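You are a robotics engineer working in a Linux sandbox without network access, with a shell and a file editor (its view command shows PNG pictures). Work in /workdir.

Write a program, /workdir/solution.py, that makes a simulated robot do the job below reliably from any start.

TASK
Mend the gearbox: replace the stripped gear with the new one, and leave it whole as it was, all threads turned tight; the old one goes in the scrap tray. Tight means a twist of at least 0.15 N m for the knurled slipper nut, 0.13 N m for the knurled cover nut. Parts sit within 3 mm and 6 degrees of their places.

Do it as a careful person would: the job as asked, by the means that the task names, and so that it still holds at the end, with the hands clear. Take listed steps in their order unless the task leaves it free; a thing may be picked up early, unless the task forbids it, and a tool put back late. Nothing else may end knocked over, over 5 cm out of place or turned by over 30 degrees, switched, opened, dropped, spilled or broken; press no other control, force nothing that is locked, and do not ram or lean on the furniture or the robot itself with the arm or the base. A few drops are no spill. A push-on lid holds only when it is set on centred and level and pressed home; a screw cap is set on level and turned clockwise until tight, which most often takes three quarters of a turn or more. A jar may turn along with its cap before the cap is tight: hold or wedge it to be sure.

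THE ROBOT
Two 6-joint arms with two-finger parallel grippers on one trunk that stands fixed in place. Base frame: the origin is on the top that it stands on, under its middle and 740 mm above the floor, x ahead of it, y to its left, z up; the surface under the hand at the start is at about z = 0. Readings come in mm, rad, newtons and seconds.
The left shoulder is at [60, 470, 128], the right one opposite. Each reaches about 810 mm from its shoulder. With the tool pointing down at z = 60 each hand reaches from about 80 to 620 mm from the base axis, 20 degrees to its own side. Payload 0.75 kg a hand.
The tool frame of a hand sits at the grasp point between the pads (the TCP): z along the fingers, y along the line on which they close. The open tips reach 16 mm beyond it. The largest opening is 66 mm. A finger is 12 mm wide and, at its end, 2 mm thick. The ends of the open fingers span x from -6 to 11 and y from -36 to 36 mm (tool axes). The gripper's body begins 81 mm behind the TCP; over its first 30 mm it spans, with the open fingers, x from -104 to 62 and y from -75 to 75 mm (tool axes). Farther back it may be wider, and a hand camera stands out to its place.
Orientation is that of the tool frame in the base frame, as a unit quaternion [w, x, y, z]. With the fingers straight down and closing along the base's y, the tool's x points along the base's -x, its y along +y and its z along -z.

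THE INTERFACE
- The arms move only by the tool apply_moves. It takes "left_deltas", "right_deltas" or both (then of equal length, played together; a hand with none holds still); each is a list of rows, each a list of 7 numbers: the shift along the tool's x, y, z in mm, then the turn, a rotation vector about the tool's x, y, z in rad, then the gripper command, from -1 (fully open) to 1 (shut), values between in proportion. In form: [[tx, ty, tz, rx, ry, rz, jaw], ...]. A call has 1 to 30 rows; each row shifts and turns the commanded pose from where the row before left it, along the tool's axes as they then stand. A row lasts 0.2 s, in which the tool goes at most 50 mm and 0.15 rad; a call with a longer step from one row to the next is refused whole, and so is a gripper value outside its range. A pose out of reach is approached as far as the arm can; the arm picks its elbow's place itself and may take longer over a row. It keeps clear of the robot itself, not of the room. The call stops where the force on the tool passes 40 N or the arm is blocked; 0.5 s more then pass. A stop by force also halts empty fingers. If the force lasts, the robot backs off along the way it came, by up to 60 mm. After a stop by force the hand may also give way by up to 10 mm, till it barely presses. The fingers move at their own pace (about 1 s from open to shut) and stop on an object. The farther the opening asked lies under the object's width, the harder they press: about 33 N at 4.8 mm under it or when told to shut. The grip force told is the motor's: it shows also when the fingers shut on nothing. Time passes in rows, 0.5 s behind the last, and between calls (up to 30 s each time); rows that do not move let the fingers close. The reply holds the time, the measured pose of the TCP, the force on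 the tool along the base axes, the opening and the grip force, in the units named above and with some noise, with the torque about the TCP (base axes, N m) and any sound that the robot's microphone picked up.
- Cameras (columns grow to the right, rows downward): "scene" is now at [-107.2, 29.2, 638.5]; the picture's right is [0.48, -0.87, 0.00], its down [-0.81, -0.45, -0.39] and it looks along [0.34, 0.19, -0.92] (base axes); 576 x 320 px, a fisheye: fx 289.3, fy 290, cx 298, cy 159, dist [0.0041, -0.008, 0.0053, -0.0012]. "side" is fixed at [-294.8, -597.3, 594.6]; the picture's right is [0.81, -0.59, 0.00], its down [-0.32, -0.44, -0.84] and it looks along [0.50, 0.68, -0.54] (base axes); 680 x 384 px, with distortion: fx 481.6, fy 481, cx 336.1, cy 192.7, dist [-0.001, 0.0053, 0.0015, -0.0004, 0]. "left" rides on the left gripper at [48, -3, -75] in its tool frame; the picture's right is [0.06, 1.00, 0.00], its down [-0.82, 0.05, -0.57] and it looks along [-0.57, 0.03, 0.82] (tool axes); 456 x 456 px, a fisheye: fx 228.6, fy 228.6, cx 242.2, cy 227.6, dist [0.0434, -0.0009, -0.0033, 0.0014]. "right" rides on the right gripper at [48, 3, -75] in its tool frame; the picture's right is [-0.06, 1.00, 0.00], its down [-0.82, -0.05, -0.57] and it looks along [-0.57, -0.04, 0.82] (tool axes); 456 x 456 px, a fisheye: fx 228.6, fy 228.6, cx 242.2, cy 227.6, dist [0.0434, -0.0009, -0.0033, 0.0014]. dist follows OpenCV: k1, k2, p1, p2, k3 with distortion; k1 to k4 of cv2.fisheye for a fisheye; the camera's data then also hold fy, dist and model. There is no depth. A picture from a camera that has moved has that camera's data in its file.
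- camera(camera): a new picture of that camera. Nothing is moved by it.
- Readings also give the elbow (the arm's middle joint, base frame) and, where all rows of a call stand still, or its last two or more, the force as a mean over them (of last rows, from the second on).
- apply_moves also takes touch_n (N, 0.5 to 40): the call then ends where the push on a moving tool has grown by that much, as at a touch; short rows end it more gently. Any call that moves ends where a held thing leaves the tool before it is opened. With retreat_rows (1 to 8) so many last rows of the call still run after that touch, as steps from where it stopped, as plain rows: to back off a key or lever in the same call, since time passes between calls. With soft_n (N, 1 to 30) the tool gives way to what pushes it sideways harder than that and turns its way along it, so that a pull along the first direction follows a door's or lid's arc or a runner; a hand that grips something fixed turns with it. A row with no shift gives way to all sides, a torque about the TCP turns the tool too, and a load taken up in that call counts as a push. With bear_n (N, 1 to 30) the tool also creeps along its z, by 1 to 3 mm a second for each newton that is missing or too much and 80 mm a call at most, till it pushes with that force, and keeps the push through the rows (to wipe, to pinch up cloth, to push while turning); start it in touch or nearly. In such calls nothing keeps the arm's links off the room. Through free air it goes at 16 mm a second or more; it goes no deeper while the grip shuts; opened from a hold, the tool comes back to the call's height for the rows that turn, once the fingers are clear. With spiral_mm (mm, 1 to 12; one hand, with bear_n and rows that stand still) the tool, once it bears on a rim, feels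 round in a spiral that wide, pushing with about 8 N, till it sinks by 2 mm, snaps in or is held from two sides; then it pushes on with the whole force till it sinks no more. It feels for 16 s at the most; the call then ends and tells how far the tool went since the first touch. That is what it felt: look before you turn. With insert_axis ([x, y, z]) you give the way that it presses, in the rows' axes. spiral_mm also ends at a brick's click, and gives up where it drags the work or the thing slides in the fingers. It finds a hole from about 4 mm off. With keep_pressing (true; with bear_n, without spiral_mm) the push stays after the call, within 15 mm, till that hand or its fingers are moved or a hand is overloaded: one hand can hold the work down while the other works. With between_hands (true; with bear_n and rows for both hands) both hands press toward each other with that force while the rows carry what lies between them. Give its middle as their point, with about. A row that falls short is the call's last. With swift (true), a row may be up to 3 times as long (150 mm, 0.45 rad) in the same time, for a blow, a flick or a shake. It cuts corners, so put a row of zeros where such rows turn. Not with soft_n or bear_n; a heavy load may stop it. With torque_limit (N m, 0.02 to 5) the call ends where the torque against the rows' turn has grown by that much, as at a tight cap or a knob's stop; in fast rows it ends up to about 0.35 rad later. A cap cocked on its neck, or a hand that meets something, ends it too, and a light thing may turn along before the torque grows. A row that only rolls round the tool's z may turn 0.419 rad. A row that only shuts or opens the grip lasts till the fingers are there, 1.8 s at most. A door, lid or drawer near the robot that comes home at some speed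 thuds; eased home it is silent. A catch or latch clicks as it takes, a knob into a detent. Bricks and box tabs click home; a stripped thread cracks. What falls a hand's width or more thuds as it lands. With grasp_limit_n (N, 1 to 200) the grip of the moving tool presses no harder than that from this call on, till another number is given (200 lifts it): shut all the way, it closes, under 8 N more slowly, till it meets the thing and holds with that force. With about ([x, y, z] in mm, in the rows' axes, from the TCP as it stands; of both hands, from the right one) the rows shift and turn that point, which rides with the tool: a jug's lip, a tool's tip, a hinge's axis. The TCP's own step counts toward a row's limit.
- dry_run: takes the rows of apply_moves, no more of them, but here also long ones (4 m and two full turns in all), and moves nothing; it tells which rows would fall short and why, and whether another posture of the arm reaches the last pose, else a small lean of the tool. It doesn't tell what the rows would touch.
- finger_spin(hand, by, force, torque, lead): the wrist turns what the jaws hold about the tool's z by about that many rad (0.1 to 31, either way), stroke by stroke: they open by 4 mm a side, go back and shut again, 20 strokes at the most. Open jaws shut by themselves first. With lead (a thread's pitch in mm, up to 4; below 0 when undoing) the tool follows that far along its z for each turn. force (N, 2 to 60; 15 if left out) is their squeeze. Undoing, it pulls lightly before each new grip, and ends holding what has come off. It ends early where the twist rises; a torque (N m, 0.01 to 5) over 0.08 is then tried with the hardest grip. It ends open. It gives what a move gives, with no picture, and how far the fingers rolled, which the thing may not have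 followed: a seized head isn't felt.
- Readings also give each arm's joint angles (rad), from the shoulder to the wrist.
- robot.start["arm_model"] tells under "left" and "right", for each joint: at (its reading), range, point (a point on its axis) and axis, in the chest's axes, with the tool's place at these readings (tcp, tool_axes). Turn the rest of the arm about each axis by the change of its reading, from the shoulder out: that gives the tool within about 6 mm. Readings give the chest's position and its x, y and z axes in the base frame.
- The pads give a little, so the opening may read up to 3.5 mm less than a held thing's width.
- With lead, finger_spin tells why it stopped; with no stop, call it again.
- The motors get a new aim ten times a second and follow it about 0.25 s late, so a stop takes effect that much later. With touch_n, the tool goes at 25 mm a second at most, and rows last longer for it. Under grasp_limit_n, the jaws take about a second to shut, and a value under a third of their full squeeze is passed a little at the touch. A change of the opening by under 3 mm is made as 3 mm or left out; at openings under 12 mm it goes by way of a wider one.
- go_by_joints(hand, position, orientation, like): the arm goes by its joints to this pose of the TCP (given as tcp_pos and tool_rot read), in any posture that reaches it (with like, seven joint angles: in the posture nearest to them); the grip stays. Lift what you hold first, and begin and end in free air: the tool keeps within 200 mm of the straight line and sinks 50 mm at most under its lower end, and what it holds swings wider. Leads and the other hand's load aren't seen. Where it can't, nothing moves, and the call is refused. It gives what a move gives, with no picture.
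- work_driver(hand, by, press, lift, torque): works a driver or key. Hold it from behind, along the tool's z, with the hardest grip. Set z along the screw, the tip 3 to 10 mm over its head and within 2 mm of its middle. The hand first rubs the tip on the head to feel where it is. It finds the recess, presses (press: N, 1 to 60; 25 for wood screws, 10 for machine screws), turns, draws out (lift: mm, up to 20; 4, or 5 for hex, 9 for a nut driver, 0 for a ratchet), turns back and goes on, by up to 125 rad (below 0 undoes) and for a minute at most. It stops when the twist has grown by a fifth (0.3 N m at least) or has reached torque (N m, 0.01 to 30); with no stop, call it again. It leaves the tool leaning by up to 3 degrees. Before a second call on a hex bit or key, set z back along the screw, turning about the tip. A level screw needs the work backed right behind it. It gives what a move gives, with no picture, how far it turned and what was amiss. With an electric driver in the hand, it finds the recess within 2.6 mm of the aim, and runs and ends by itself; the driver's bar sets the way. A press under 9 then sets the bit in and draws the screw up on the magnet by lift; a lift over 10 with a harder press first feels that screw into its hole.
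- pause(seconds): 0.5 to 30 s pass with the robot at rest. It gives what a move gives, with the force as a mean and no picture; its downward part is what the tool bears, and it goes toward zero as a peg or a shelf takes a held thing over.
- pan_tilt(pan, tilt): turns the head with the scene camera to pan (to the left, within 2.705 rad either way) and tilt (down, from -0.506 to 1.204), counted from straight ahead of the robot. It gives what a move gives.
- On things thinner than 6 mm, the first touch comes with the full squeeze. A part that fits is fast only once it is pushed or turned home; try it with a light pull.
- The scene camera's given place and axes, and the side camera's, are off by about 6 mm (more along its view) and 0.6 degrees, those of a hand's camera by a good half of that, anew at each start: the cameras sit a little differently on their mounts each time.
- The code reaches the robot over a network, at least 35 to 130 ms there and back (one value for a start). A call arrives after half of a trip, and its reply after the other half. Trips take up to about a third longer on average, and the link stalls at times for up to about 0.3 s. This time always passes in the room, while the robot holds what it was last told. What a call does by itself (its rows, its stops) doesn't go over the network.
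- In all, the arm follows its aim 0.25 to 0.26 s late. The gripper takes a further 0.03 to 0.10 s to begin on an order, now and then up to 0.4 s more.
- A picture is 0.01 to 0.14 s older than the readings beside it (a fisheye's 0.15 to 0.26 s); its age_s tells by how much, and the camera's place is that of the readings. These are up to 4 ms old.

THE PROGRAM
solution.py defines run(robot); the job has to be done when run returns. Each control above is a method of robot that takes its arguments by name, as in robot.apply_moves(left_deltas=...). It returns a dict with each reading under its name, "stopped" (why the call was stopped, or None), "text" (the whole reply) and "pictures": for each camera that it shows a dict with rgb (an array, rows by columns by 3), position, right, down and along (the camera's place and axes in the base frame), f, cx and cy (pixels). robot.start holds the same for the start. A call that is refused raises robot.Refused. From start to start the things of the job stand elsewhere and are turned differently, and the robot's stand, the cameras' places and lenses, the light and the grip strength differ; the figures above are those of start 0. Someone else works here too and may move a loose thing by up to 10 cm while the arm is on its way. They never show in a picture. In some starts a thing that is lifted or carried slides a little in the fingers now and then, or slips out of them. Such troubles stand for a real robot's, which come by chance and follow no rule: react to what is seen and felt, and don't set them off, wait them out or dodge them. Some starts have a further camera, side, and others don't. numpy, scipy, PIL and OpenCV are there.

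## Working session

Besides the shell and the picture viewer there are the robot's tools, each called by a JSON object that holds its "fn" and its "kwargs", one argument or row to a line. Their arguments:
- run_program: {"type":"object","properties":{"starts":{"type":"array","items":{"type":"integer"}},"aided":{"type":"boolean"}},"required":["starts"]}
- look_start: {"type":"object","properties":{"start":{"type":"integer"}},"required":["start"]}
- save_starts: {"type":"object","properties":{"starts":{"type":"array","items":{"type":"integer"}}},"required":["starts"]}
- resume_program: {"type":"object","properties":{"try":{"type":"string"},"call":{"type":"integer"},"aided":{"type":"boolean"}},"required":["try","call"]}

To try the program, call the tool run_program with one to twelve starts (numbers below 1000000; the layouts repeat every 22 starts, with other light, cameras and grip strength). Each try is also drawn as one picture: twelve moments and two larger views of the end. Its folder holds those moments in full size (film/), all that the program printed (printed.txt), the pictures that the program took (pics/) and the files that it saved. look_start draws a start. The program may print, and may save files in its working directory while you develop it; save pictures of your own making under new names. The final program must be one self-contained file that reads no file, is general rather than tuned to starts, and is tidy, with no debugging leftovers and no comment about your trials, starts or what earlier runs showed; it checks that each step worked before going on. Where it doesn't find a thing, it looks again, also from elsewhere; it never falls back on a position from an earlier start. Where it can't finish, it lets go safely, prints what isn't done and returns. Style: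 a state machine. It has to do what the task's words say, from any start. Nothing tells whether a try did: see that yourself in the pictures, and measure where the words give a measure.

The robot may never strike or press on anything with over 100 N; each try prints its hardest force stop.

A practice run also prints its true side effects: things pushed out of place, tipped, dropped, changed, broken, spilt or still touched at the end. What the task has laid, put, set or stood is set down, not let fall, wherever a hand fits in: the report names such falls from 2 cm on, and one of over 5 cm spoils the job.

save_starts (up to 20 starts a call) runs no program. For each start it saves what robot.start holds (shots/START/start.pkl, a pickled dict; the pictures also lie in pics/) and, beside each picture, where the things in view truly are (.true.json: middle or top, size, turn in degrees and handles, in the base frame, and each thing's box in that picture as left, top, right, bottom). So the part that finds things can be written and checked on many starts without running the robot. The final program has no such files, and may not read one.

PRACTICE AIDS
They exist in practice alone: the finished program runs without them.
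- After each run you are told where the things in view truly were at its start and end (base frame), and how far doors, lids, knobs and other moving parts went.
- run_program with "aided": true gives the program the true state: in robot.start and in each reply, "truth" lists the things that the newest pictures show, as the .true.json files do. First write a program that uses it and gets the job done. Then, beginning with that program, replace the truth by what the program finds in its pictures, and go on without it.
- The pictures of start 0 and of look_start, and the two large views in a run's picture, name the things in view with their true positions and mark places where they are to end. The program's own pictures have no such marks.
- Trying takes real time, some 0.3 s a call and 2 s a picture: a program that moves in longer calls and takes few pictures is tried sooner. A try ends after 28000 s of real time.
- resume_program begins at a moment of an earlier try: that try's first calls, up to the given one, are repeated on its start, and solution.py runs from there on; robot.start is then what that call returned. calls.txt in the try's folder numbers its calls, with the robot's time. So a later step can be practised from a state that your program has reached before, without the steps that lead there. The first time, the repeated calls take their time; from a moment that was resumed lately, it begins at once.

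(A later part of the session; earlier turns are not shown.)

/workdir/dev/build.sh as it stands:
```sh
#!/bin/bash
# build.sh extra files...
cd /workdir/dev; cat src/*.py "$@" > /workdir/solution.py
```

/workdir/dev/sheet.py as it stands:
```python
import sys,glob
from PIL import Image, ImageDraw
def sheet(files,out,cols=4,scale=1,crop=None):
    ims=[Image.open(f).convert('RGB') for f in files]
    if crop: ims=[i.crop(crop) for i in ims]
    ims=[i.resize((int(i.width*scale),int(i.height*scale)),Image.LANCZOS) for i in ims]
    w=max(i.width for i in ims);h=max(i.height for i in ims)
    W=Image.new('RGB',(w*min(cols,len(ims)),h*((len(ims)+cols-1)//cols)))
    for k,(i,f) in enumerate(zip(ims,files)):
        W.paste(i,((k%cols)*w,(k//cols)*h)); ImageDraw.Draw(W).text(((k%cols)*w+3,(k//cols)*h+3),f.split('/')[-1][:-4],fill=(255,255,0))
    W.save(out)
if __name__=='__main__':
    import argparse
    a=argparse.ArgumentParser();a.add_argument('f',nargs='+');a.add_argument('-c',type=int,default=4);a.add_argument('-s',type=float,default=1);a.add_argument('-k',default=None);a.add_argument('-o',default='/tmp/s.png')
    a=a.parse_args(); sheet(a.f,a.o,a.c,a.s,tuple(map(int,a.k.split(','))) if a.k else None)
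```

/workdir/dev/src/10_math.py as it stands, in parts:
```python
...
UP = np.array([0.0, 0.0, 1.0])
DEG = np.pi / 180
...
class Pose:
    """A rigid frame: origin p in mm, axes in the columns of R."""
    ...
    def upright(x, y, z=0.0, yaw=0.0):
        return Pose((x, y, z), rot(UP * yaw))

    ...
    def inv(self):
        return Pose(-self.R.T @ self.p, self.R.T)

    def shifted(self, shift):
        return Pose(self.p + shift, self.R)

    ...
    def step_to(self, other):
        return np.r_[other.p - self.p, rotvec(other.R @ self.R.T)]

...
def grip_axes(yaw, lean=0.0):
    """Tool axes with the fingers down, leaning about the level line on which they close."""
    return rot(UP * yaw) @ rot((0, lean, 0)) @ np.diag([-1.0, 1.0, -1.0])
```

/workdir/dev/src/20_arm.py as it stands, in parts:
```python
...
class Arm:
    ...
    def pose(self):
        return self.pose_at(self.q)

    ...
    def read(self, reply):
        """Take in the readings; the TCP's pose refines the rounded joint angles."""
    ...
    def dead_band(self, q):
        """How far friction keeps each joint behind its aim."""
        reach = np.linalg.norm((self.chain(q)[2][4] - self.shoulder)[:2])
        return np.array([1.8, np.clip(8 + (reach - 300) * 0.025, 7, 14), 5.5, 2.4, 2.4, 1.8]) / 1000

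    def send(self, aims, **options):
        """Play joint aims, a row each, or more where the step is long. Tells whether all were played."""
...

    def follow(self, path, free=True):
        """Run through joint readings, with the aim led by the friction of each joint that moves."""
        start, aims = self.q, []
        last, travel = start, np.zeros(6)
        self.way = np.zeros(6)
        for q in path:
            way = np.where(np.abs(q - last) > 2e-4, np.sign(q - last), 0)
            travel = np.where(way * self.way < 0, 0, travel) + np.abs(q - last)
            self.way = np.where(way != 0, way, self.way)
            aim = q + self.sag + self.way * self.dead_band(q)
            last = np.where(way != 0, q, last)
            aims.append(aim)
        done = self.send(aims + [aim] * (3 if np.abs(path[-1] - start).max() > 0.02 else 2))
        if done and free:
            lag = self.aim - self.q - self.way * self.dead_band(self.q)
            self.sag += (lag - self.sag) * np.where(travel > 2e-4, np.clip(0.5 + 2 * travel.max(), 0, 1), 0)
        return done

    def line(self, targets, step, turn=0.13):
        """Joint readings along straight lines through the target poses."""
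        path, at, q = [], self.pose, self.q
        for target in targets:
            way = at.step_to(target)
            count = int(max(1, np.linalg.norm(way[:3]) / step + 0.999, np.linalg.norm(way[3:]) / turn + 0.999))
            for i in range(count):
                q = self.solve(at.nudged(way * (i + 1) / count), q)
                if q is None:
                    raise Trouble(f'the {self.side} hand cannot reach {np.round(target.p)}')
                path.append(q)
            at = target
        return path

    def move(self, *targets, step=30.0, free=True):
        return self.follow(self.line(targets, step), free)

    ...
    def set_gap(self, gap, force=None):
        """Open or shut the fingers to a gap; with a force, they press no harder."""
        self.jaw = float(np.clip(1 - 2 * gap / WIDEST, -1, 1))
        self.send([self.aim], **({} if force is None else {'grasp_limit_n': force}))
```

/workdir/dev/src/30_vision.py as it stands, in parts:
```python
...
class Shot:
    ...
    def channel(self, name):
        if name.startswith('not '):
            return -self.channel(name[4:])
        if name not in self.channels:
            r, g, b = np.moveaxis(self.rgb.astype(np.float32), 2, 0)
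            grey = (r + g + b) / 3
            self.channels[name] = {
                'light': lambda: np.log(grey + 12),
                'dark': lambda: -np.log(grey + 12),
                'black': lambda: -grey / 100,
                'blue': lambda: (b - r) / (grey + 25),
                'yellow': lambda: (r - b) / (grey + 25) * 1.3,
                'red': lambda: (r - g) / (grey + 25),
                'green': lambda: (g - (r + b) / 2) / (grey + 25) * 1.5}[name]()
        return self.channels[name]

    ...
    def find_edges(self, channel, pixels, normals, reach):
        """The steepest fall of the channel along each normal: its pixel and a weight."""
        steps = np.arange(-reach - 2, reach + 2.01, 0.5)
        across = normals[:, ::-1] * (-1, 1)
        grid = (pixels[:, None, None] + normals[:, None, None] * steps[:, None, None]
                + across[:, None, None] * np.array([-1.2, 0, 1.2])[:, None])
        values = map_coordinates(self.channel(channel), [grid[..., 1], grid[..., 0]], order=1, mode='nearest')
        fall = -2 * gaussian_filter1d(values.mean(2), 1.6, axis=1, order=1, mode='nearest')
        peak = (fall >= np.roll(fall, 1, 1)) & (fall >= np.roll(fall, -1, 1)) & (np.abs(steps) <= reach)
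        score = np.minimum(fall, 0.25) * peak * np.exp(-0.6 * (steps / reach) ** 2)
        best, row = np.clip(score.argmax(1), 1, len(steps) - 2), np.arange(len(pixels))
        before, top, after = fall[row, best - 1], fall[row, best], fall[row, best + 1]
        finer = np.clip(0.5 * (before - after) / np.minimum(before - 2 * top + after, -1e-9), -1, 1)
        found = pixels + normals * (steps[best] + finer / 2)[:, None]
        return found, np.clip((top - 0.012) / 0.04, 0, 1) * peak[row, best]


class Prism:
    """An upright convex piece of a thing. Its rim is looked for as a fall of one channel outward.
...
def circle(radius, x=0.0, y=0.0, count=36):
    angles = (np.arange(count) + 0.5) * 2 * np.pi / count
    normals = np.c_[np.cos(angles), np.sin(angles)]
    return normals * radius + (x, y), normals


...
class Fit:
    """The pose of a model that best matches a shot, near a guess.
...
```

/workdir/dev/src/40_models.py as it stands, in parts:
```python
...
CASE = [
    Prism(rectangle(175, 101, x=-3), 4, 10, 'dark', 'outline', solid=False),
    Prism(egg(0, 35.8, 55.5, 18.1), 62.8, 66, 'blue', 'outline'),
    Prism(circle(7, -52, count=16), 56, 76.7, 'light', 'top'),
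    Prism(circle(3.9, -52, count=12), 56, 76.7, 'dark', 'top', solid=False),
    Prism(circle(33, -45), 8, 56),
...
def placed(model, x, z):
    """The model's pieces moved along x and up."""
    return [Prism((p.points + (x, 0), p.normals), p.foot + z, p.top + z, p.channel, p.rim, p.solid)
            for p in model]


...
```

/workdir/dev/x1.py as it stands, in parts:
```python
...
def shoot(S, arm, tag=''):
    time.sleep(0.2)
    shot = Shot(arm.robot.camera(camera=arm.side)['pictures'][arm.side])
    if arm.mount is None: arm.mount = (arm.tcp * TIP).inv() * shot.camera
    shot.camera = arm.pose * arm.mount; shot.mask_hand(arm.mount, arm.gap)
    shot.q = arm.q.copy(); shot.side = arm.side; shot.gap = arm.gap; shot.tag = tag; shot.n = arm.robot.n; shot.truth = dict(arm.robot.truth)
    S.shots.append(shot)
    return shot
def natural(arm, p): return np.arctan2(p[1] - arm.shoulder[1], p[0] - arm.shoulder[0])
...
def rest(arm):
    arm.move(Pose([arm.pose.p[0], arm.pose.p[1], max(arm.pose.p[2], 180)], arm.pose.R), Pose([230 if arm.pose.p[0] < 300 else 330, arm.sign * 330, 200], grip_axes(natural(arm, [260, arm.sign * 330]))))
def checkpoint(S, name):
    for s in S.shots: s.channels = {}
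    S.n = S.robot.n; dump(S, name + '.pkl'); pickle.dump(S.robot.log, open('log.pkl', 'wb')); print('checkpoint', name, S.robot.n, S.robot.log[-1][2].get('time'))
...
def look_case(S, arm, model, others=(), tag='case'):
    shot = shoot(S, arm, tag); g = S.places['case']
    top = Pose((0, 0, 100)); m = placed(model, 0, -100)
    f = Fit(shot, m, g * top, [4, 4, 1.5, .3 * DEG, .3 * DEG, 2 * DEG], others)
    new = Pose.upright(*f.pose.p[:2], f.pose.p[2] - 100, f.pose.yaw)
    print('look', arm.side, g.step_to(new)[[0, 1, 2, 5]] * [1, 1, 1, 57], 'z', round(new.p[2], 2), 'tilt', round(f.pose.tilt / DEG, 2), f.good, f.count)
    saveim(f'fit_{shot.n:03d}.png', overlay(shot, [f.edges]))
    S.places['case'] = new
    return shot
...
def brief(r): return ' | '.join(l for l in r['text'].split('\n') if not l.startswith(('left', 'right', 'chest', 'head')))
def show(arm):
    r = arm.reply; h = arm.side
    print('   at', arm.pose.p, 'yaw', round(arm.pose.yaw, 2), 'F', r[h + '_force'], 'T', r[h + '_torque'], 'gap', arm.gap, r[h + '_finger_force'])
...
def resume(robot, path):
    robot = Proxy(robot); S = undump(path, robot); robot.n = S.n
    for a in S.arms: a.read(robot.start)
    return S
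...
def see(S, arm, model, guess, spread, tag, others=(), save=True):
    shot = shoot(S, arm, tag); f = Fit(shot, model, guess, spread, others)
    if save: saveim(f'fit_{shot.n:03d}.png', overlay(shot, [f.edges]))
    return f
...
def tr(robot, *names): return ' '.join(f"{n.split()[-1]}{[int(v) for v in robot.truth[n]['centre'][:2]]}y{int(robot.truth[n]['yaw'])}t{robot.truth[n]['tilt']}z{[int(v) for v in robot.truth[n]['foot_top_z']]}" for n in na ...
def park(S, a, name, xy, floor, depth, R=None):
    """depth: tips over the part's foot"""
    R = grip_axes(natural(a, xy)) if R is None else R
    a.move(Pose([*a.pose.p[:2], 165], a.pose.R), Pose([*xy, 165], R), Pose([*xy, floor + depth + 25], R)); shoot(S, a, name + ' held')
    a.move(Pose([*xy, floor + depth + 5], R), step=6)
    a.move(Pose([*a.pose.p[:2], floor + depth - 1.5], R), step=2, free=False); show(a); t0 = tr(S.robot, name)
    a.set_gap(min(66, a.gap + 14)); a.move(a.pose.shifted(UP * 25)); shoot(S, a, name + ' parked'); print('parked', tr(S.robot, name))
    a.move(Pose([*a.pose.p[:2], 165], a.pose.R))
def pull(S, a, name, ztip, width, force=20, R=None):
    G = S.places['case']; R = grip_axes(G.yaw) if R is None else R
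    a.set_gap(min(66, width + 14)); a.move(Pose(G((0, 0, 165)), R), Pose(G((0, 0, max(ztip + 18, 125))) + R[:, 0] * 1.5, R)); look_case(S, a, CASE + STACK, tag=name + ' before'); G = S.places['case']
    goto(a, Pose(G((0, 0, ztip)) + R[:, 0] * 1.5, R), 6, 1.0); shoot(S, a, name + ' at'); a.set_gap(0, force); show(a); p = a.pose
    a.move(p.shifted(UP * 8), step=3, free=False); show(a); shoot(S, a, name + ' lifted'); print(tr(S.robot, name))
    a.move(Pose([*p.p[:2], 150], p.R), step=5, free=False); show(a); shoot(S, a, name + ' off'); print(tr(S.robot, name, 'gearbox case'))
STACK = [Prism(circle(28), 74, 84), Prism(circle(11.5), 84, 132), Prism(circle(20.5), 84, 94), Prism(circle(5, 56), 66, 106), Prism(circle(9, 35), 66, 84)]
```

```bash
cd /workdir/runs/018_start21; ls pics/*png | tail -11; python3 /workdir/dev/sheet.py $(ls pics/*left.png | tail -9) -c 3 -k 170,110,320,290 -s 2.6
```

```text
pics/443_left.png
pics/445_left.png
pics/447_left.png
pics/449_left.png
pics/454_left.png
pics/459_left.png
pics/465_left.png
pics/468_left.png
pics/470_left.png
pics/472_left.png
pics/477_left.png
```

View /tmp/s.png

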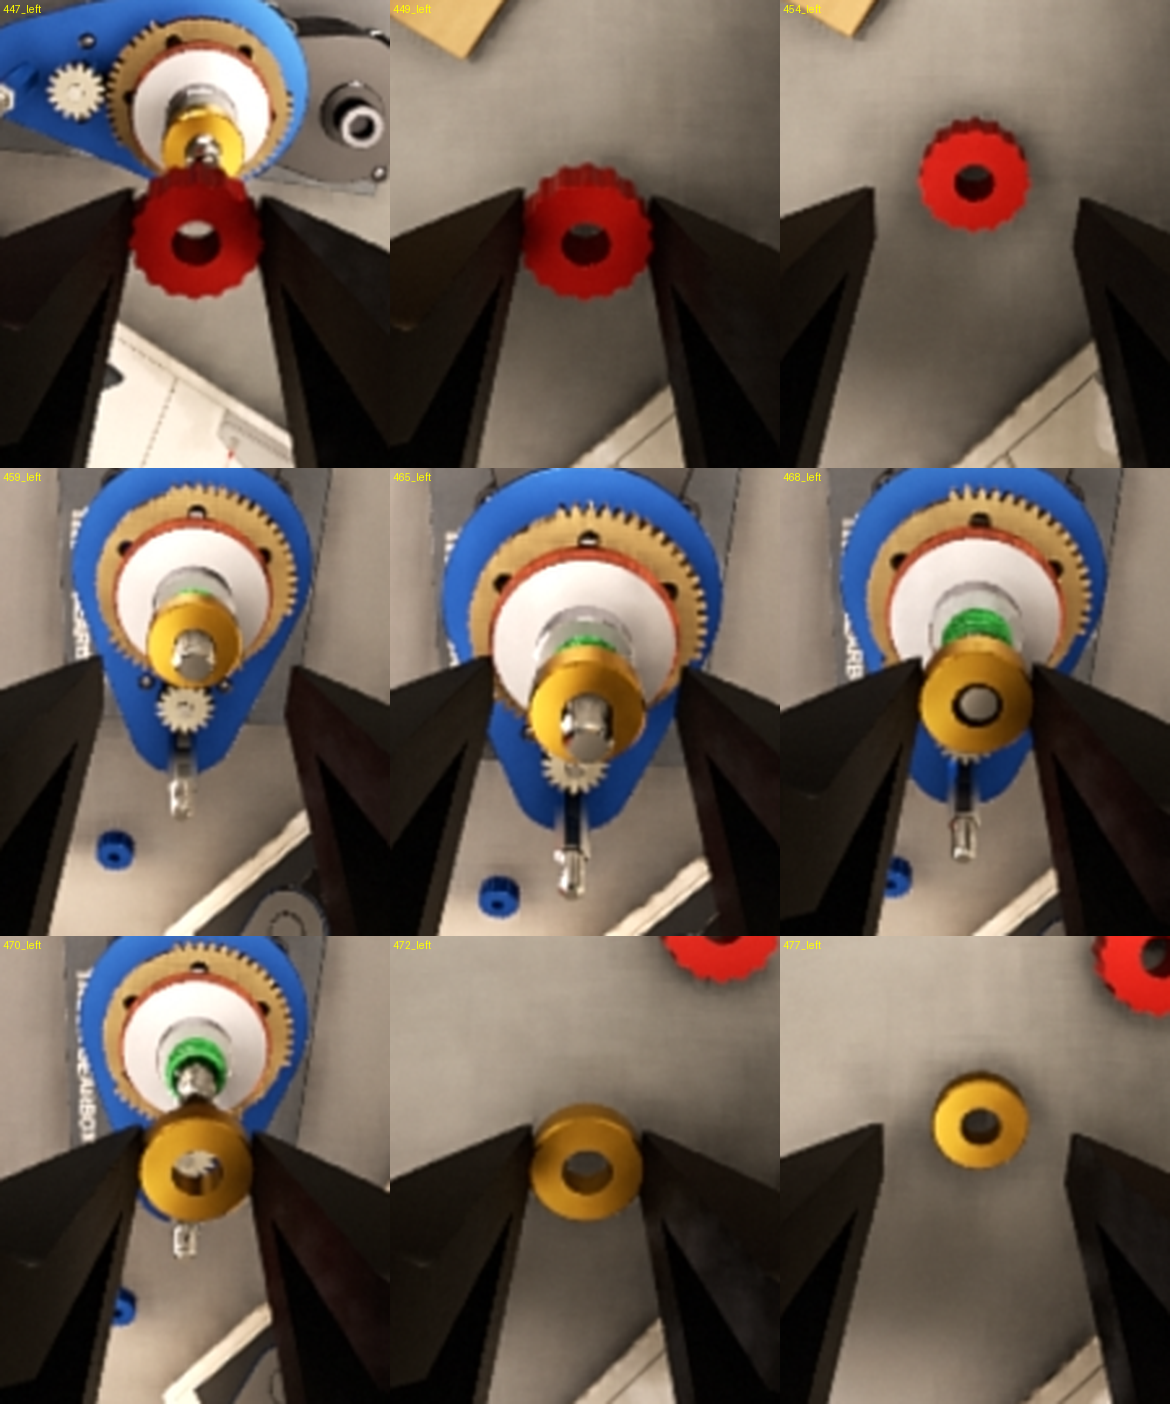

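```bash
cd /workdir/dev; python3 - <<'EOF'
s=open('x1.py').read()
s=s.replace("f = Fit(shot, m, g * top, [4, 4, 1.5,","f = Fit(shot, m, Pose.upright(*g.p[:2], 0, g.yaw) * top, [4, 4, .3,")
open('x1.py','w').write(s)
s=open('src/20_arm.py').read()
old=s[s.index("    def follow(self"):s.index("    def line(self")]
new='''    def follow(self, path, free=True):
        """Run through joint readings, with the aim led by the friction of each joint that moves."""
        steps = np.diff([self.q, *path], axis=0)
        aims, way, steady = [], np.zeros(6), np.zeros(6)
        for i, q in enumerate(path):
            ahead = steps[i:i + 3].sum(0)
            now = np.where(np.abs(ahead) > 3e-4, np.sign(ahead), way)
            steady = np.where(now * way < 0, -3, steady + 1)
            way = now
            aims.append(q + self.sag + way * self.dead_band(q))
        done = self.send(aims + aims[-1:] * (3 if np.abs(steps.sum(0)).max() > 0.02 else 2))
        if done and free:
            lag = self.aim - self.q - way * self.dead_band(self.q)
            self.sag += (lag - self.sag) * 0.7 * (steady > 0) * np.abs(way)
        return done

'''
open('src/20_arm.py','w').write(s.replace(old,new))
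EOF
cat > m.py <<'EOF'
def run(robot):
    S = resume(robot, '/workdir/runs/018_start21/collaroff.pkl'); robot = S.robot; a, r = S.arms
    G = S.places['case']; Ry = grip_axes(G.yaw)
    pull(S, a, 'slipper spring', 105, 15, 12)
    park(S, a, 'slipper spring', (275, 80), 0, 4)
    pull(S, a, 'pressure plate', 96, 18, 20)
    park(S, a, 'pressure plate', (200, 125), 0, 6)
    checkpoint(S, 'plateoff')
    pull(S, a, 'friction disc', 86.5, 41, 20)
    park(S, a, 'friction disc', S.places['board']((49.5, 0, 0))[:2], 14, .5, grip_axes(S.places['board'].yaw))
    checkpoint(S, 'discoff')
    pull(S, a, 'stripped gear', 77, 56, 25)
    park(S, a, 'stripped gear', (120, 130), 0, 3)
    checkpoint(S, 'gearoff')
    G = S.places['case']; y0 = natural(a, G.p)
    for z, dy, back, lean in ((150, 0, 0, 0), (135, 1.5, 0, 0), (120, -1.5, 15, -.3), (120, 0, 25, -.4), (100, 0, 40, -.5)):
        R = grip_axes(y0 + dy, lean)
        try:
            a.move(Pose(G((0, 0, z)) + R[:, 0] * back * [1, 1, 0], R)); shoot(S, a, 'bare')
        except Trouble as e: print(e)
    a.move(a.pose.shifted(UP * 70))
    checkpoint(S, 'bare')
EOF
./build.sh devlib.py x1.py m.py
```

```text
(no output)
```

{"fn": "resume_program", "kwargs": {
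  "try": "018_start21",
  "call": 421,
  "aided": true
}}

```text
start 21: the program crashed; ended at 913 s after 71 calls; force stops 0; side effects: stripped spur is still touched; picture: runs/019_start21/film.png
truly, at the start (base frame, mm): gearbox case middle [206.0, 8.0, 65.0], turned -52.0 degrees; new gear middle [174.0, 315.0, 12.0], turned -87.0 degrees; clutch cover middle [219.0, -9.0, 102.0], turned -52.0 degrees; knurled cover nut middle [242.0, -38.0, 105.0], turned -52.0 degrees; scrap tray top [156.0, -211.0, 4.0], turned -112.0 degrees; leaflet middle [431.0, 18.0, 133.0], turned -88.0 degrees; scrap tray middle [156.0, -211.0, 14.0], turned -112.0 degrees; ribbed board middle [177.0, 267.0, 7.0], turned -87.0 degrees
truly, at the end (base frame, mm): gearbox case middle [204.0, 5.0, 65.0], turned -54.0 degrees; new gear middle [174.0, 315.0, 12.0], turned -87.0 degrees; friction disc middle [180.0, 217.0, 13.0], turned -89.0 degrees; pressure plate middle [201.0, 124.0, 6.0], turned -70.0 degrees; slipper spring middle [275.0, 80.0, 7.0], turned -62.0 degrees; spring collar middle [272.0, 123.0, 4.0], turned -59.0 degrees; clutch cover middle [297.0, 264.0, 36.0], turned -55.0 degrees; knurled slipper nut middle [278.0, 172.0, 6.0], turned -53.0 degrees; knurled cover nut middle [279.0, -151.0, 7.0], turned -19.0 degrees; stripped gear middle [206.0, 3.0, 153.0], turned -54.0 degrees; scrap tray top [156.0, -211.0, 4.0], turned -112.0 degrees; leaflet middle [433.0, 16.0, 133.0], turned -88.0 degrees; scrap tray middle [156.0, -211.0, 14.0], turned -112.0 degrees; ribbed board middle [177.0, 267.0, 7.0], turned -87.0 degrees
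 18.3
plate[206, 2]y-54t0z[103, 114]
   at [207.96   0.44 150.46] yaw 2.22 F [0.1, -2.5, -5.3] T [-0.22, 0.01, -0.03] gap 18.8 18.5
plate[207, 1]y-54t0z[144, 155] case[204, 5]y-54t0z[0, 131]
   at [199.88 123.41   6.51] yaw 1.95 F [0.3, -1.0, 7.5] T [0.22, 0.12, 0.0] gap 18.8 18.7
parked plate[201, 124]y-70t0z[0, 11]
checkpoint plateoff 461 866.9
look left [ 0.03 -0.22 -0.08 -0.22] z -0.22 tilt 0.31 84 119
  goto [207.12   2.6   86.28] first [1.03 0.17 0.39] then 0.95 calls 1
   at [207.11   2.75  87.65] yaw 2.21 F [-1.7, 4.1, 0.1] T [0.09, -0.01, 0.05] gap 40.0 17.8
   at [207.29   2.23  95.62] yaw 2.21 F [-0.7, 0.2, -4.5] T [-0.19, -0.06, 0.0] gap 40.0 18.0
disc[206, 2]y-55t0z[94, 98]
   at [207.32   2.92 146.48] yaw 2.21 F [0.4, -2.2, -4.0] T [-0.22, 0.03, -0.01] gap 40.0 17.3
disc[206, 3]y-55t0z[145, 149] case[204, 5]y-54t0z[0, 131]
   at [178.36 216.    14.07] yaw 1.63 F [0.1, 0.7, 4.1] T [0.18, 0.1, 0.1] gap 40.0 17.4
parked disc[180, 217]y-89t15z[6, 20]
checkpoint discoff 480 895.5
look left [-0.13  0.2  -0.01  0.08] z -0.22 tilt 0.3 88 118
  goto [207.     2.81  76.78] first [0.59 0.51 3.68] then 0.95 calls 2
   at [206.26   3.3   76.55] yaw 2.21 F [2.9, -11.7, -0.3] T [0.0, 0.03, 0.03] gap 54.8 25.3
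   at [206.35   2.74  83.49] yaw 2.21 F [0.6, -2.4, -5.9] T [-0.19, 0.02, -0.01] gap 54.8 24.9
gear[206, 2]y-54t0z[81, 93]
   at [206.12   3.67 149.38] yaw 2.21 F [0.3, -2.1, -5.3] T [-0.25, 0.02, -0.03] gap 54.8 25.4
gear[206, 3]y-54t0z[147, 159] case[204, 5]y-54t0z[0, 131]
Traceback (most recent call last):
  File "solution.py", line 799, in run
    park(S, a, 'stripped gear', (120, 130), 0, 3)
    ~~~~^^^^^^^^^^^^^^^^^^^^^^^^^^^^^^^^^^^^^^^^^
  File "solution.py", line 775, in park
    a.move(Pose([*a.pose.p[:2], 165], a.pose.R), Pose([*xy, 165], R), Pose([*xy, floor + depth + 25], R)); shoot(S, a, name + ' held')
    ~~~~~~^^^^^^^^^^^^^^^^^^^^^^^^^^^^^^^^^^^^^^^^^^^^^^^^^^^^^^^^^^^^^^^^^^^^^^^^^^^^^^^^^^^^^^^^^^^^^^^
  File "solution.py", line 231, in move
    return self.follow(self.line(targets, step), free)
                       ~~~~~~~~~^^^^^^^^^^^^^^^
  File "solution.py", line 225, in line
    raise Trouble(f'the {self.side} hand cannot reach {np.round(target.p)}')
<run_path>.Trouble: the left hand cannot reach [120. 130. 165.]
```

```bash
cd /workdir/runs/019_start21; head -12 printed.txt; ls pics/*png | wc -l; python3 /workdir/dev/sheet.py $(ls pics/*left.png | tail -22 | sed -n '2p;4p;5p;6p;7p;8p;10p;11p;12p;14p;16p;17p;18p;20p;22p') -c 5 -k 165,100,325,290 -s 2
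```

```text
look left [0.51 0.38 2.31 0.62] z -0.13 tilt 0.23 75 97
  goto [207.18   2.74 104.87] first [-0.88  1.99  2.86] then 0.5 calls 2
   at [208.19   1.2  107.38] yaw 2.2 F [2.8, -12.4, 0.2] T [0.15, 0.06, 0.0] gap 14.0 9.7
   at [208.13   1.33 118.94] yaw 2.19 F [1.4, -5.3, -1.8] T [-0.13, -0.04, 0.0] gap 14.0 9.6
spring[207, 2]y-55t1z[113, 126]
   at [207.83   2.06 150.1 ] yaw 2.2 F [-3.5, 11.9, -3.8] T [-0.23, -0.04, -0.01] gap 14.0 9.7
spring[206, 3]y-55t0z[144, 157] case[204, 5]y-54t0z[0, 131]
   at [274.75  79.37   5.37] yaw 2.08 F [1.7, -1.1, 9.0] T [0.26, 0.15, 0.01] gap 14.0 9.0
parked spring[275, 80]y-62t0z[0, 13]
look left [-0.07  0.09 -0.01  0.08] z -0.14 tilt 0.24 76 102
  goto [207.09   2.83  95.86] first [-0.02 -0.85  1.76] then 0.79 calls 2
   at [207.25   1.93  99.69] yaw 2.22 F [-2.4, 7.2, -2.9] T [-0.21, -0.02, 0.02] gap 18.8 18.6
22
```

View /tmp/s.png

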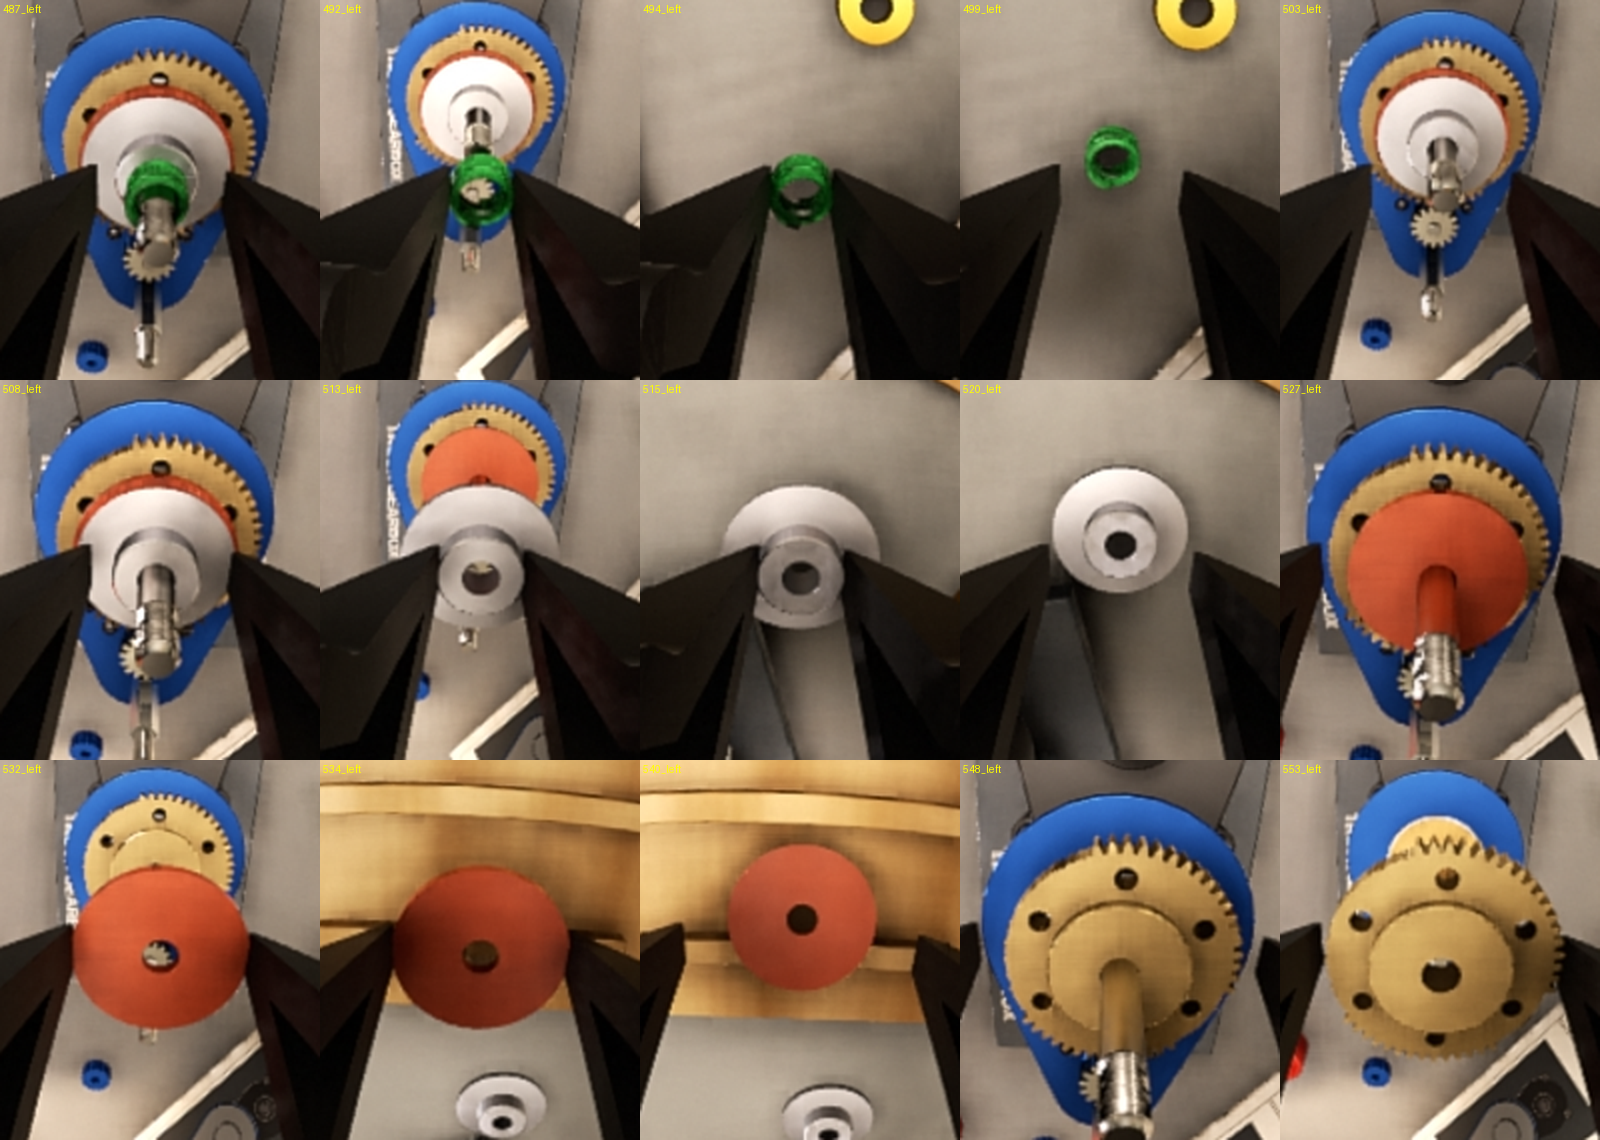

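```bash
cd /workdir; ls runs; grep -l dry_run runs/*/calls.txt; for f in $(grep -l dry_run runs/*/calls.txt); do d=$(dirname $f); echo == $d; head -c 3500 $d/printed.txt; done
```

```text
003_start0
004_start0
004_start13
004_start18
005_start9
006_start0
006_start1
006_start15
006_start22
006_start23
006_start25
006_start3
006_start37
007_start0
007_start13
007_start21
007_start9
008_start21
009_start13
009_start21
009_start9
010_start21
011_start21
012_start21
013_start21
014_start21
015_start21
016_start21
017_start21
018_start21
019_start21
runs/005_start9/calls.txt
== runs/005_start9
right [146, -24, 150] 0 0.3 right hand would fall short: row 2 (row 2: the arm would meet the robot's body; short by 19.0 mm and 0.0 rad; no clear posture reaches the last pose from here; it does with the tool turned by [-0.192, 0.192, 0.0] rad about the base axes)
right [146, -24, 150] 1.2 0.22 right hand would fall short: row 2 (row 2: the arm would meet the robot's body; short by 19.0 mm and 0.0 rad; no clear posture reaches the last pose from here; it does with the tool turned by [-0.105, 0.244, 0.0] rad about the base axes)
right [146, 24, 150] 0 0.2 right hand would fall short: row 2 (row 2: the arm would meet the robot's body; short by 30.0 mm and 0.0 rad; no clear posture reaches the last pose from here; it does with the tool turned by [0.0, 0.262, 0.0] rad about the base axes)
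right [146, 24, 150] 1.2 0.24 right hand would fall short: row 2 (row 2: the arm would meet the robot's body; short by 30.0 mm and 0.0 rad; no clear posture reaches the last pose from here; it does with the tool turned by [0.087, 0.244, 0.0] rad about the base axes)
right [121, -29, 120] 0 0.2 right hand would fall short: row 2 (row 2: the arm would meet the robot's body; short by 43.0 mm and 0.0 rad; no clear posture reaches the last pose from here; it does with the tool turned by [0.0, 0.262, 0.0] rad about the base axes)
right [121, -29, 120] 1.2 0.23 right hand would fall short: row 2 (row 2: the arm would meet the robot's body; short by 43.0 mm and 0.0 rad; no clear posture reaches the last pose from here; it does with the tool turned by [0.087, 0.244, 0.0] rad about the base axes)
right [75, -27, 60] 0 0.25 right hand would fall short: row 2 (row 2: the arm would meet the robot's body; short by 88.0 mm and 0.0 rad; no clear posture reaches the last pose from here; it does with the tool turned by [0.0, 0.524, 0.0] rad about the base axes)
right [75, -27, 60] 1.2 0.33 right hand would fall short: row 2 (row 2: the arm would meet the robot's body; short by 89.0 mm and 0.0 rad; no clear posture reaches the last pose from here; it does with the tool turned by [0.192, 0.489, 0.017] rad about the base axes)
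right [100, -227, 60] 0 0.25 right hand would fall short: row 2 (row 2: the arm would meet the robot's body; short by 17.0 mm and 0.0 rad; no clear posture reaches the last pose from here; it does with the tool turned by [-0.192, 0.192, 0.0] rad about the base axes)
right [100, -227, 60] 1.2 0.25 right hand would fall short: row 2 (row 2: the arm would meet the robot's body; short by 18.0 mm and 0.0 rad; no clear posture reaches the last pose from here; it does with the tool turned by [-0.105, 0.244, 0.0] rad about the base axes)
right [60, -227, 60] 0 0.24 right hand would fall short: row 2 (row 2: the arm would meet the robot's body; short by 58.0 mm and 0.0 rad; no clear posture reaches the last pose from here; it does with the tool turned by [0.0, 0.524, 0.0] rad about the base axes)
right [60, -227, 60] 1.2 0.28 right hand would fall short: row 2 (row 2: the arm would meet the robot's body; short by 58.0 mm and 0.0 rad; no clear posture reaches the last pose from here; it does with the tool turned by [-0.209, 0.471, 0.0] rad about the base axes)
right [0, -227, 60] 0 0.27 right hand would fall short: row 2 (row 2: the arm would meet the robot's body; short by 117.0 mm and 0.0 rad; no clear posture reaches the last pose from here)
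right [0, -227, 60] 1.2 0.27 right hand would fall short: row 2 (row 2: the arm would meet the robot's body; short by 11
```

```bash
cd /workdir/dev; python3 - <<'EOF'
s=open('src/30_vision.py').read()
old=s[s.index("        values = map_coordinates(self.channel(channel), [grid"):s.index("        peak = (fall >=")]
new='''        falls = []
        for name in ('R', 'G', 'B') if channel == 'any' else (channel,):
            values = map_coordinates(self.channel(name), [grid[..., 1], grid[..., 0]], order=1, mode='nearest')
            falls.append(-2 * gaussian_filter1d(values.mean(2), 1.6, axis=1, order=1, mode='nearest'))
        fall = np.sqrt(np.mean(np.square(falls), 0)) if channel == 'any' else falls[0]
'''
s=s.replace(old,new)
s=s.replace("""                'light': lambda""","""                'R': lambda: np.log(r + 30), 'G': lambda: np.log(g + 30), 'B': lambda: np.log(b + 30),
                'light': lambda""")
open('src/30_vision.py','w').write(s)
EOF
cat >> x1.py <<'EOF'
def bore(r, z, ch='any'): return Prism(circle(r, count=18), 0, z, ch, 'top', solid=False)
PM = {
 'new gear': ([Prism(circle(27, count=40), 0, 10, 'not yellow', 'far'), Prism(circle(15.5), 10, 12, 'any', 'top'), bore(4.25, 12, 'dark')], 55, 3.5, 74),
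 'friction disc': ([Prism(circle(20.5), 0, 4, 'red', 'outline'), bore(4.25, 4)], 40, .5, 86),
 'pressure plate': ([Prism(circle(19), 0, 3.5, 'any', 'top'), Prism(circle(9.7, count=24), 3.5, 11, 'any', 'far'), bore(4.25, 11)], 19, 6, 90),
 'slipper spring': ([Prism(circle(7.3, count=24), 0, 13, 'green', 'outline')], 14, 5, 101),
 'spring collar': ([Prism(circle(10, count=28), 0, 7, 'yellow', 'outline'), bore(4.25, 7)], 19, 2, 114),
 'knurled slipper nut': ([Prism(circle(11.2, count=28), 0, 11, 'red', 'outline'), bore(4, 11)], 22, 3, 128.5),
 'knurled cover nut': ([Prism(circle(9.6, count=28), 0, 13, 'blue', 'outline'), bore(3, 13)], 19, 4, 106)}
def pick(S, a, name, at, R, force=25):
    model, width, depth, seat = PM[name]; at = Pose(at)
    a.set_gap(min(66, width + 14)); a.move(Pose([*a.pose.p[:2], 165], a.pose.R), Pose([*at.p[:2], 165], R), Pose(at.p + UP * 40, R))
    f = see(S, a, model, at, [6, 6, .2, .002, .002, .002], name + ' far'); at = Pose([*f.pose.p[:2], at.p[2]])
    a.move(Pose(at.p + UP * (depth + 12) + R[:, 0] * 1.0, R), step=6)
    g = see(S, a, model, at, [4, 4, .2, .002, .002, .002], name + ' near'); at = Pose([*g.pose.p[:2], at.p[2]])
    t = Pose(at.p + UP * depth + R[:, 0] * 1.0, R); a.move(t, step=3, free=depth > 3); e = a.pose.step_to(t)[:3]
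    a.set_gap(0, force); p = a.pose; a.move(p.shifted(UP * 15), step=4, free=False)
    h = see(S, a, model, a.pose * p.inv() * at, [2, 2, .5, .03, .03, .002], name + ' held'); held = a.pose.inv() * h.pose
    print('pick', name, f.good, g.good, h.good, h.count, 'far-near', f.pose.p - g.pose.p, 'miss', e, 'gap', a.gap, 'held', held.p, 'exp', p.inv()(at.p), 'tilt', round(h.pose.tilt / DEG, 1), tr(S.robot, name))
    return held
def over(S, a, held, R, z, x=0, model=None):
    def target(z): return Pose(S.places['case']((x, 0, z)) - R @ held.p, R)
    a.move(Pose([*a.pose.p[:2], 170], a.pose.R), Pose([*target(z).p[:2], 170], R), target(z + 12))
    return target
def raw(a, rows, **k):
    r = a.robot.apply_moves(**{a.side + '_deltas': [[float(v) for v in w] + [a.jaw] for w in rows]}, **k); a.read(r); a.aim, a.sent = a.q.copy(), a.tcp
    print('raw', brief(r)); show(a)
EOF
cat > m.py <<'EOF'
def run(robot):
    S = resume(robot, '/workdir/runs/019_start21/plateoff.pkl'); robot = S.robot; a, r = S.arms
    G = S.places['case']; R = grip_axes(G.yaw)
    pull(S, a, 'friction disc', 86.5, 41, 20)
    park(S, a, 'friction disc', (152, 140), 0, .5); rest(a)
    pull(S, r, 'stripped gear', 77, 56, 25, grip_axes(G.yaw + np.pi))
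    park(S, r, 'stripped gear', S.places['tray'].p[:2], 4, 3); rest(r)
    y0 = natural(a, G.p); a.set_gap(66); a.move(Pose(G((0, 0, 190)), R))
    for z, dy, back, lean in ((150, 0, 0, 0), (135, 1.5, 0, 0), (120, -1.5, 15, -.3), (120, 0, 25, -.4), (100, 0, 40, -.5)):
        Q = grip_axes(y0 + dy, lean)
        try:
            a.move(Pose(G((0, 0, z)) + Q[:, 0] * back * [1, 1, 0], Q)); shoot(S, a, 'bare')
        except Trouble as e: print(e)
    a.move(a.pose.shifted(UP * 70)); a.move(Pose(G((0, 0, 190)), R))
    B = S.places['board']
    S.held = pick(S, a, 'new gear', B((-48, 0, 6)), grip_axes(natural(a, B.p)))
    target = over(S, a, S.held, R, 131)
    look_case(S, a, CASE + STACK + placed(PM['new gear'][0], 0, 143)[:0])
    checkpoint(S, 'gearover')
EOF
./build.sh devlib.py x1.py m.py
```

```text
(no output)
```

{"fn": "resume_program", "kwargs": {
  "try": "019_start21",
  "call": 461,
  "aided": true
}}

```text
start 21: the program ran to its end; ended at 984 s after 68 calls; force stops 1, the hardest at 40 N; side effects: slipper spur is still touched; picture: runs/020_start21/film.png
truly, at the start (base frame, mm): gearbox case middle [206.0, 8.0, 65.0], turned -52.0 degrees; new gear middle [174.0, 315.0, 12.0], turned -87.0 degrees; clutch cover middle [219.0, -9.0, 102.0], turned -52.0 degrees; knurled cover nut middle [242.0, -38.0, 105.0], turned -52.0 degrees; scrap tray top [156.0, -211.0, 4.0], turned -112.0 degrees; leaflet middle [431.0, 18.0, 133.0], turned -88.0 degrees; scrap tray middle [156.0, -211.0, 14.0], turned -112.0 degrees; ribbed board middle [177.0, 267.0, 7.0], turned -87.0 degrees
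truly, at the end (base frame, mm): gearbox case middle [204.0, 5.0, 65.0], turned -54.0 degrees; new gear middle [206.0, 5.0, 155.0], turned -79.0 degrees; friction disc middle [154.0, 139.0, 2.0], turned -77.0 degrees; pressure plate middle [201.0, 124.0, 6.0], turned -70.0 degrees; slipper spring middle [275.0, 80.0, 7.0], turned -62.0 degrees; spring collar middle [272.0, 123.0, 4.0], turned -59.0 degrees; clutch cover middle [297.0, 264.0, 36.0], turned -55.0 degrees; knurled slipper nut middle [278.0, 172.0, 6.0], turned -53.0 degrees; knurled cover nut middle [279.0, -151.0, 7.0], turned -19.0 degrees; stripped gear middle [150.0, -204.0, 10.0], turned -111.0 degrees; scrap tray top [156.0, -211.0, 4.0], turned -112.0 degrees; leaflet middle [433.0, 16.0, 133.0], turned -88.0 degrees; scrap tray middle [156.0, -211.0, 14.0], turned -112.0 degrees; ribbed board middle [176.0, 267.0, 7.0], turned -87.0 degrees
look left [-0.1  -0.02 -0.09 -0.19] z -0.23 tilt 0.32 88 119
  goto [206.99   2.8   86.27] first [ 1.13  0.1  -0.02] then 0.96 calls 1
   at [207.18   2.86  87.67] yaw 2.22 F [-1.7, 3.8, -0.1] T [0.02, 0.04, 0.02] gap 40.0 17.9
   at [207.3    2.47  95.43] yaw 2.22 F [-1.1, 0.4, -4.4] T [-0.22, -0.06, 0.0] gap 40.0 17.6
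disc[207, 2]y-55t0z[94, 98]
   at [207.4    2.74 147.2 ] yaw 2.22 F [0.9, -2.1, -5.1] T [-0.23, 0.05, -0.01] gap 40.0 17.8
disc[206, 3]y-55t0z[146, 150] case[204, 5]y-54t0z[0, 131]
   at [153.23 138.42   1.93] yaw 1.84 F [-0.4, -0.1, 7.1] T [0.25, 0.1, 0.05] gap 40.0 17.4
parked disc[154, 139]y-77t0z[0, 4]
look right [-1.3   1.05 -0.01 -0.14] z -0.24 tilt 0.08 61 95
  goto [207.5    1.46  76.76] first [-8.57 -4.69 -6.4 ] then 8.33 calls 4
   at [209.69  -0.25  80.43] yaw -0.93 F [3.5, 1.3, 26.3] T [-0.31, 0.42, -0.01] gap 53.2 24.7
   at [210.95  -0.01  83.37] yaw -0.93 F [3.9, 4.0, 2.9] T [0.29, -0.24, -0.04] gap 42.8 24.3
gear[203, 0]y-54t7z[74, 93]
   at [204.38  -4.73 126.08] yaw -0.92 F [3.6, 3.0, -5.8] T [0.28, -0.19, 0.03] gap 42.8 24.8
gear[196, -5]y-54t5z[117, 136] case[199, 1]y-54t5z[0, 139]
  !! 499 apply_moves stopped in row 5 (right hand): the force on the tool passed its limit at 40 N (the readings are from after the stop); the commanded pose is now the measured one ['stops so far: 1, the hardest at 40 N', 'stopped in row 5 (right hand): the force on the tool passed its limit at 40 N (the readings are from after the stop); the commanded pose is now the measured one']
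   at [ 151.71 -208.22   12.1 ] yaw -1.92 F [-0.7, 1.4, 2.1] T [0.15, -0.21, 0.03] gap 30.0 16.4
parked gear[150, -204]y-111t0z[4, 16]
pick new gear 67 52 51 73 far-near [-0.18 -0.11 -0.03] miss [ 0.59 -0.04  0.04] gap 54.8 held [-0.99 -0.02  3.09] exp [-1.67 -0.02  3.29] tilt 1.1 gear[174, 314]y-88t0z[21, 33]
look left [ 0.92 -1.47  0.23  0.11] z -0.01 tilt 0.22 71 126
checkpoint gearover 529 None
```

```bash
cd /workdir; python3 dev/rep3.py runs/019_start21/plateoff.pkl runs/020_start21 1 0 | cut -c1-200; cd runs/020_start21; python3 /workdir/dev/sheet.py $(ls pics/*right.png) -c 3 -k 120,70,370,320 -s 1.6 -o /tmp/a.png; python3 /workdir/dev/sheet.py $(ls pics/*left.png | tail -9 | head -5) -c 5 -k 165,70,325,290 -s 2 -o /tmp/b.png;  python3 /workdir/dev/sheet.py $(ls fit* | tail -4) -c 4 -k 300,140,680,600 -s 1.05
```

```text
21 1 daim [0. 0. 0. 0. 0. 0.] lag [-23.8  18.8 -33.8  -7.8  29.1 -28.1] 000000 db 7.0 z 219.2
22 18 daim [  573.1   974.2  -893.9   -20.4   -55.1 -1029.6] lag [-13.8  -7.8  15.4   3.5   5.1 -20.7] -++--- db 13.0 z 135.2
24 11 daim [   6.7    3.7  112.7   15.9 -142.1   11.9] lag [ -8.9 -10.   20.1   5.2   3.  -16. ] ++++-+ db 13.0 z 100.0
25 4 daim [  9.5 -11.1  34.2  -2.9 -17.2  -2.8] lag [ -0.4  -9.1  29.2   2.5  11.6 -21.8] +-+--- db 12.0 z 98.6
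26 4 daim [ 8.8 -3.  17.  -0.2  2.   3. ] lag [  7.1  -4.   32.2   4.   17.1 -22.6] +-+0++ db 12.0 z 98.6
27 3 daim [ 8.6 26.8  9.9 -1.7 -3.5  3.8] lag [ 14.5  24.4  38.9   5.6  16.6 -20.7] +++--+ db 12.0 z 98.4
28 3 daim [6.1 5.6 1.9 5.9 7.9 1.9] lag [ 20.6  29.9  40.4  11.5  24.4 -16.9] ++++++ db 12.0 z 98.2
30 1 daim [0. 0. 0. 0. 0. 0.] lag [ 14.2  29.7  37.5  10.1   8.2 -13.7] 000000 db 12.0 z 97.3
31 6 daim [  1.8 -33.4 -26.7  -3.   36.8  -5.2] lag [ 15.4  -4.1  21.4  13.8  34.3 -18.8] +---+- db 12.0 z 100.1
33 17 daim [   0.   -22.2 -169.6    2.5  191.8   -3. ] lag [  6.1 -25.3  -7.5  14.6  30.2 -20.1] +--++- db 12.0 z 143.1
35 18 daim [ -70.4 -531.  1224.6    1.2 -666.5  949.3] lag [-21.4  -7.9  -0.9  -3.1  33.7 -18.3] -++--+ db 7.0 z 31.4
37 7 daim [-25.   27.4 -11.2  -5.4 -64.8  -4.5] lag [-38.1   2.9   0.   -7.3  18.1 -12.8] -+---- db 7.0 z 29.0
38 7 daim [ 15.3  12.1  26.6  -4.5 -34.   40.6] lag [-26.4  16.5  23.2  -9.5   1.5  14. ] +++--+ db 7.0 z 28.5
39 1 daim [0. 0. 0. 0. 0. 0.] lag [ 0.1  0.1 -0.1  0.  -0.1  0. ] 000000 db 7.0 z 28.5
40 4 daim [-28.2 -72.7 -35.4  -5.7 121.8 -11.4] lag [ 8.8 -9.9 -5.6 -2.3 -5.6  9.6] ----+- db 7.0 z 53.1
42 8 daim [ -36.9 -180.5 -283.     1.3  474.    -7.9] lag [  4.9 -22.7  -6.4  -0.7   6.9  -0.3] ---++- db 7.0 z 177.5
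43 9 daim [-508.4 -203.2   55.3    1.8  123.    94.6] lag [ -1.  -16.4   5.7  -0.1   3.5  -1.4] --++++ db 7.0 z 216.8
```

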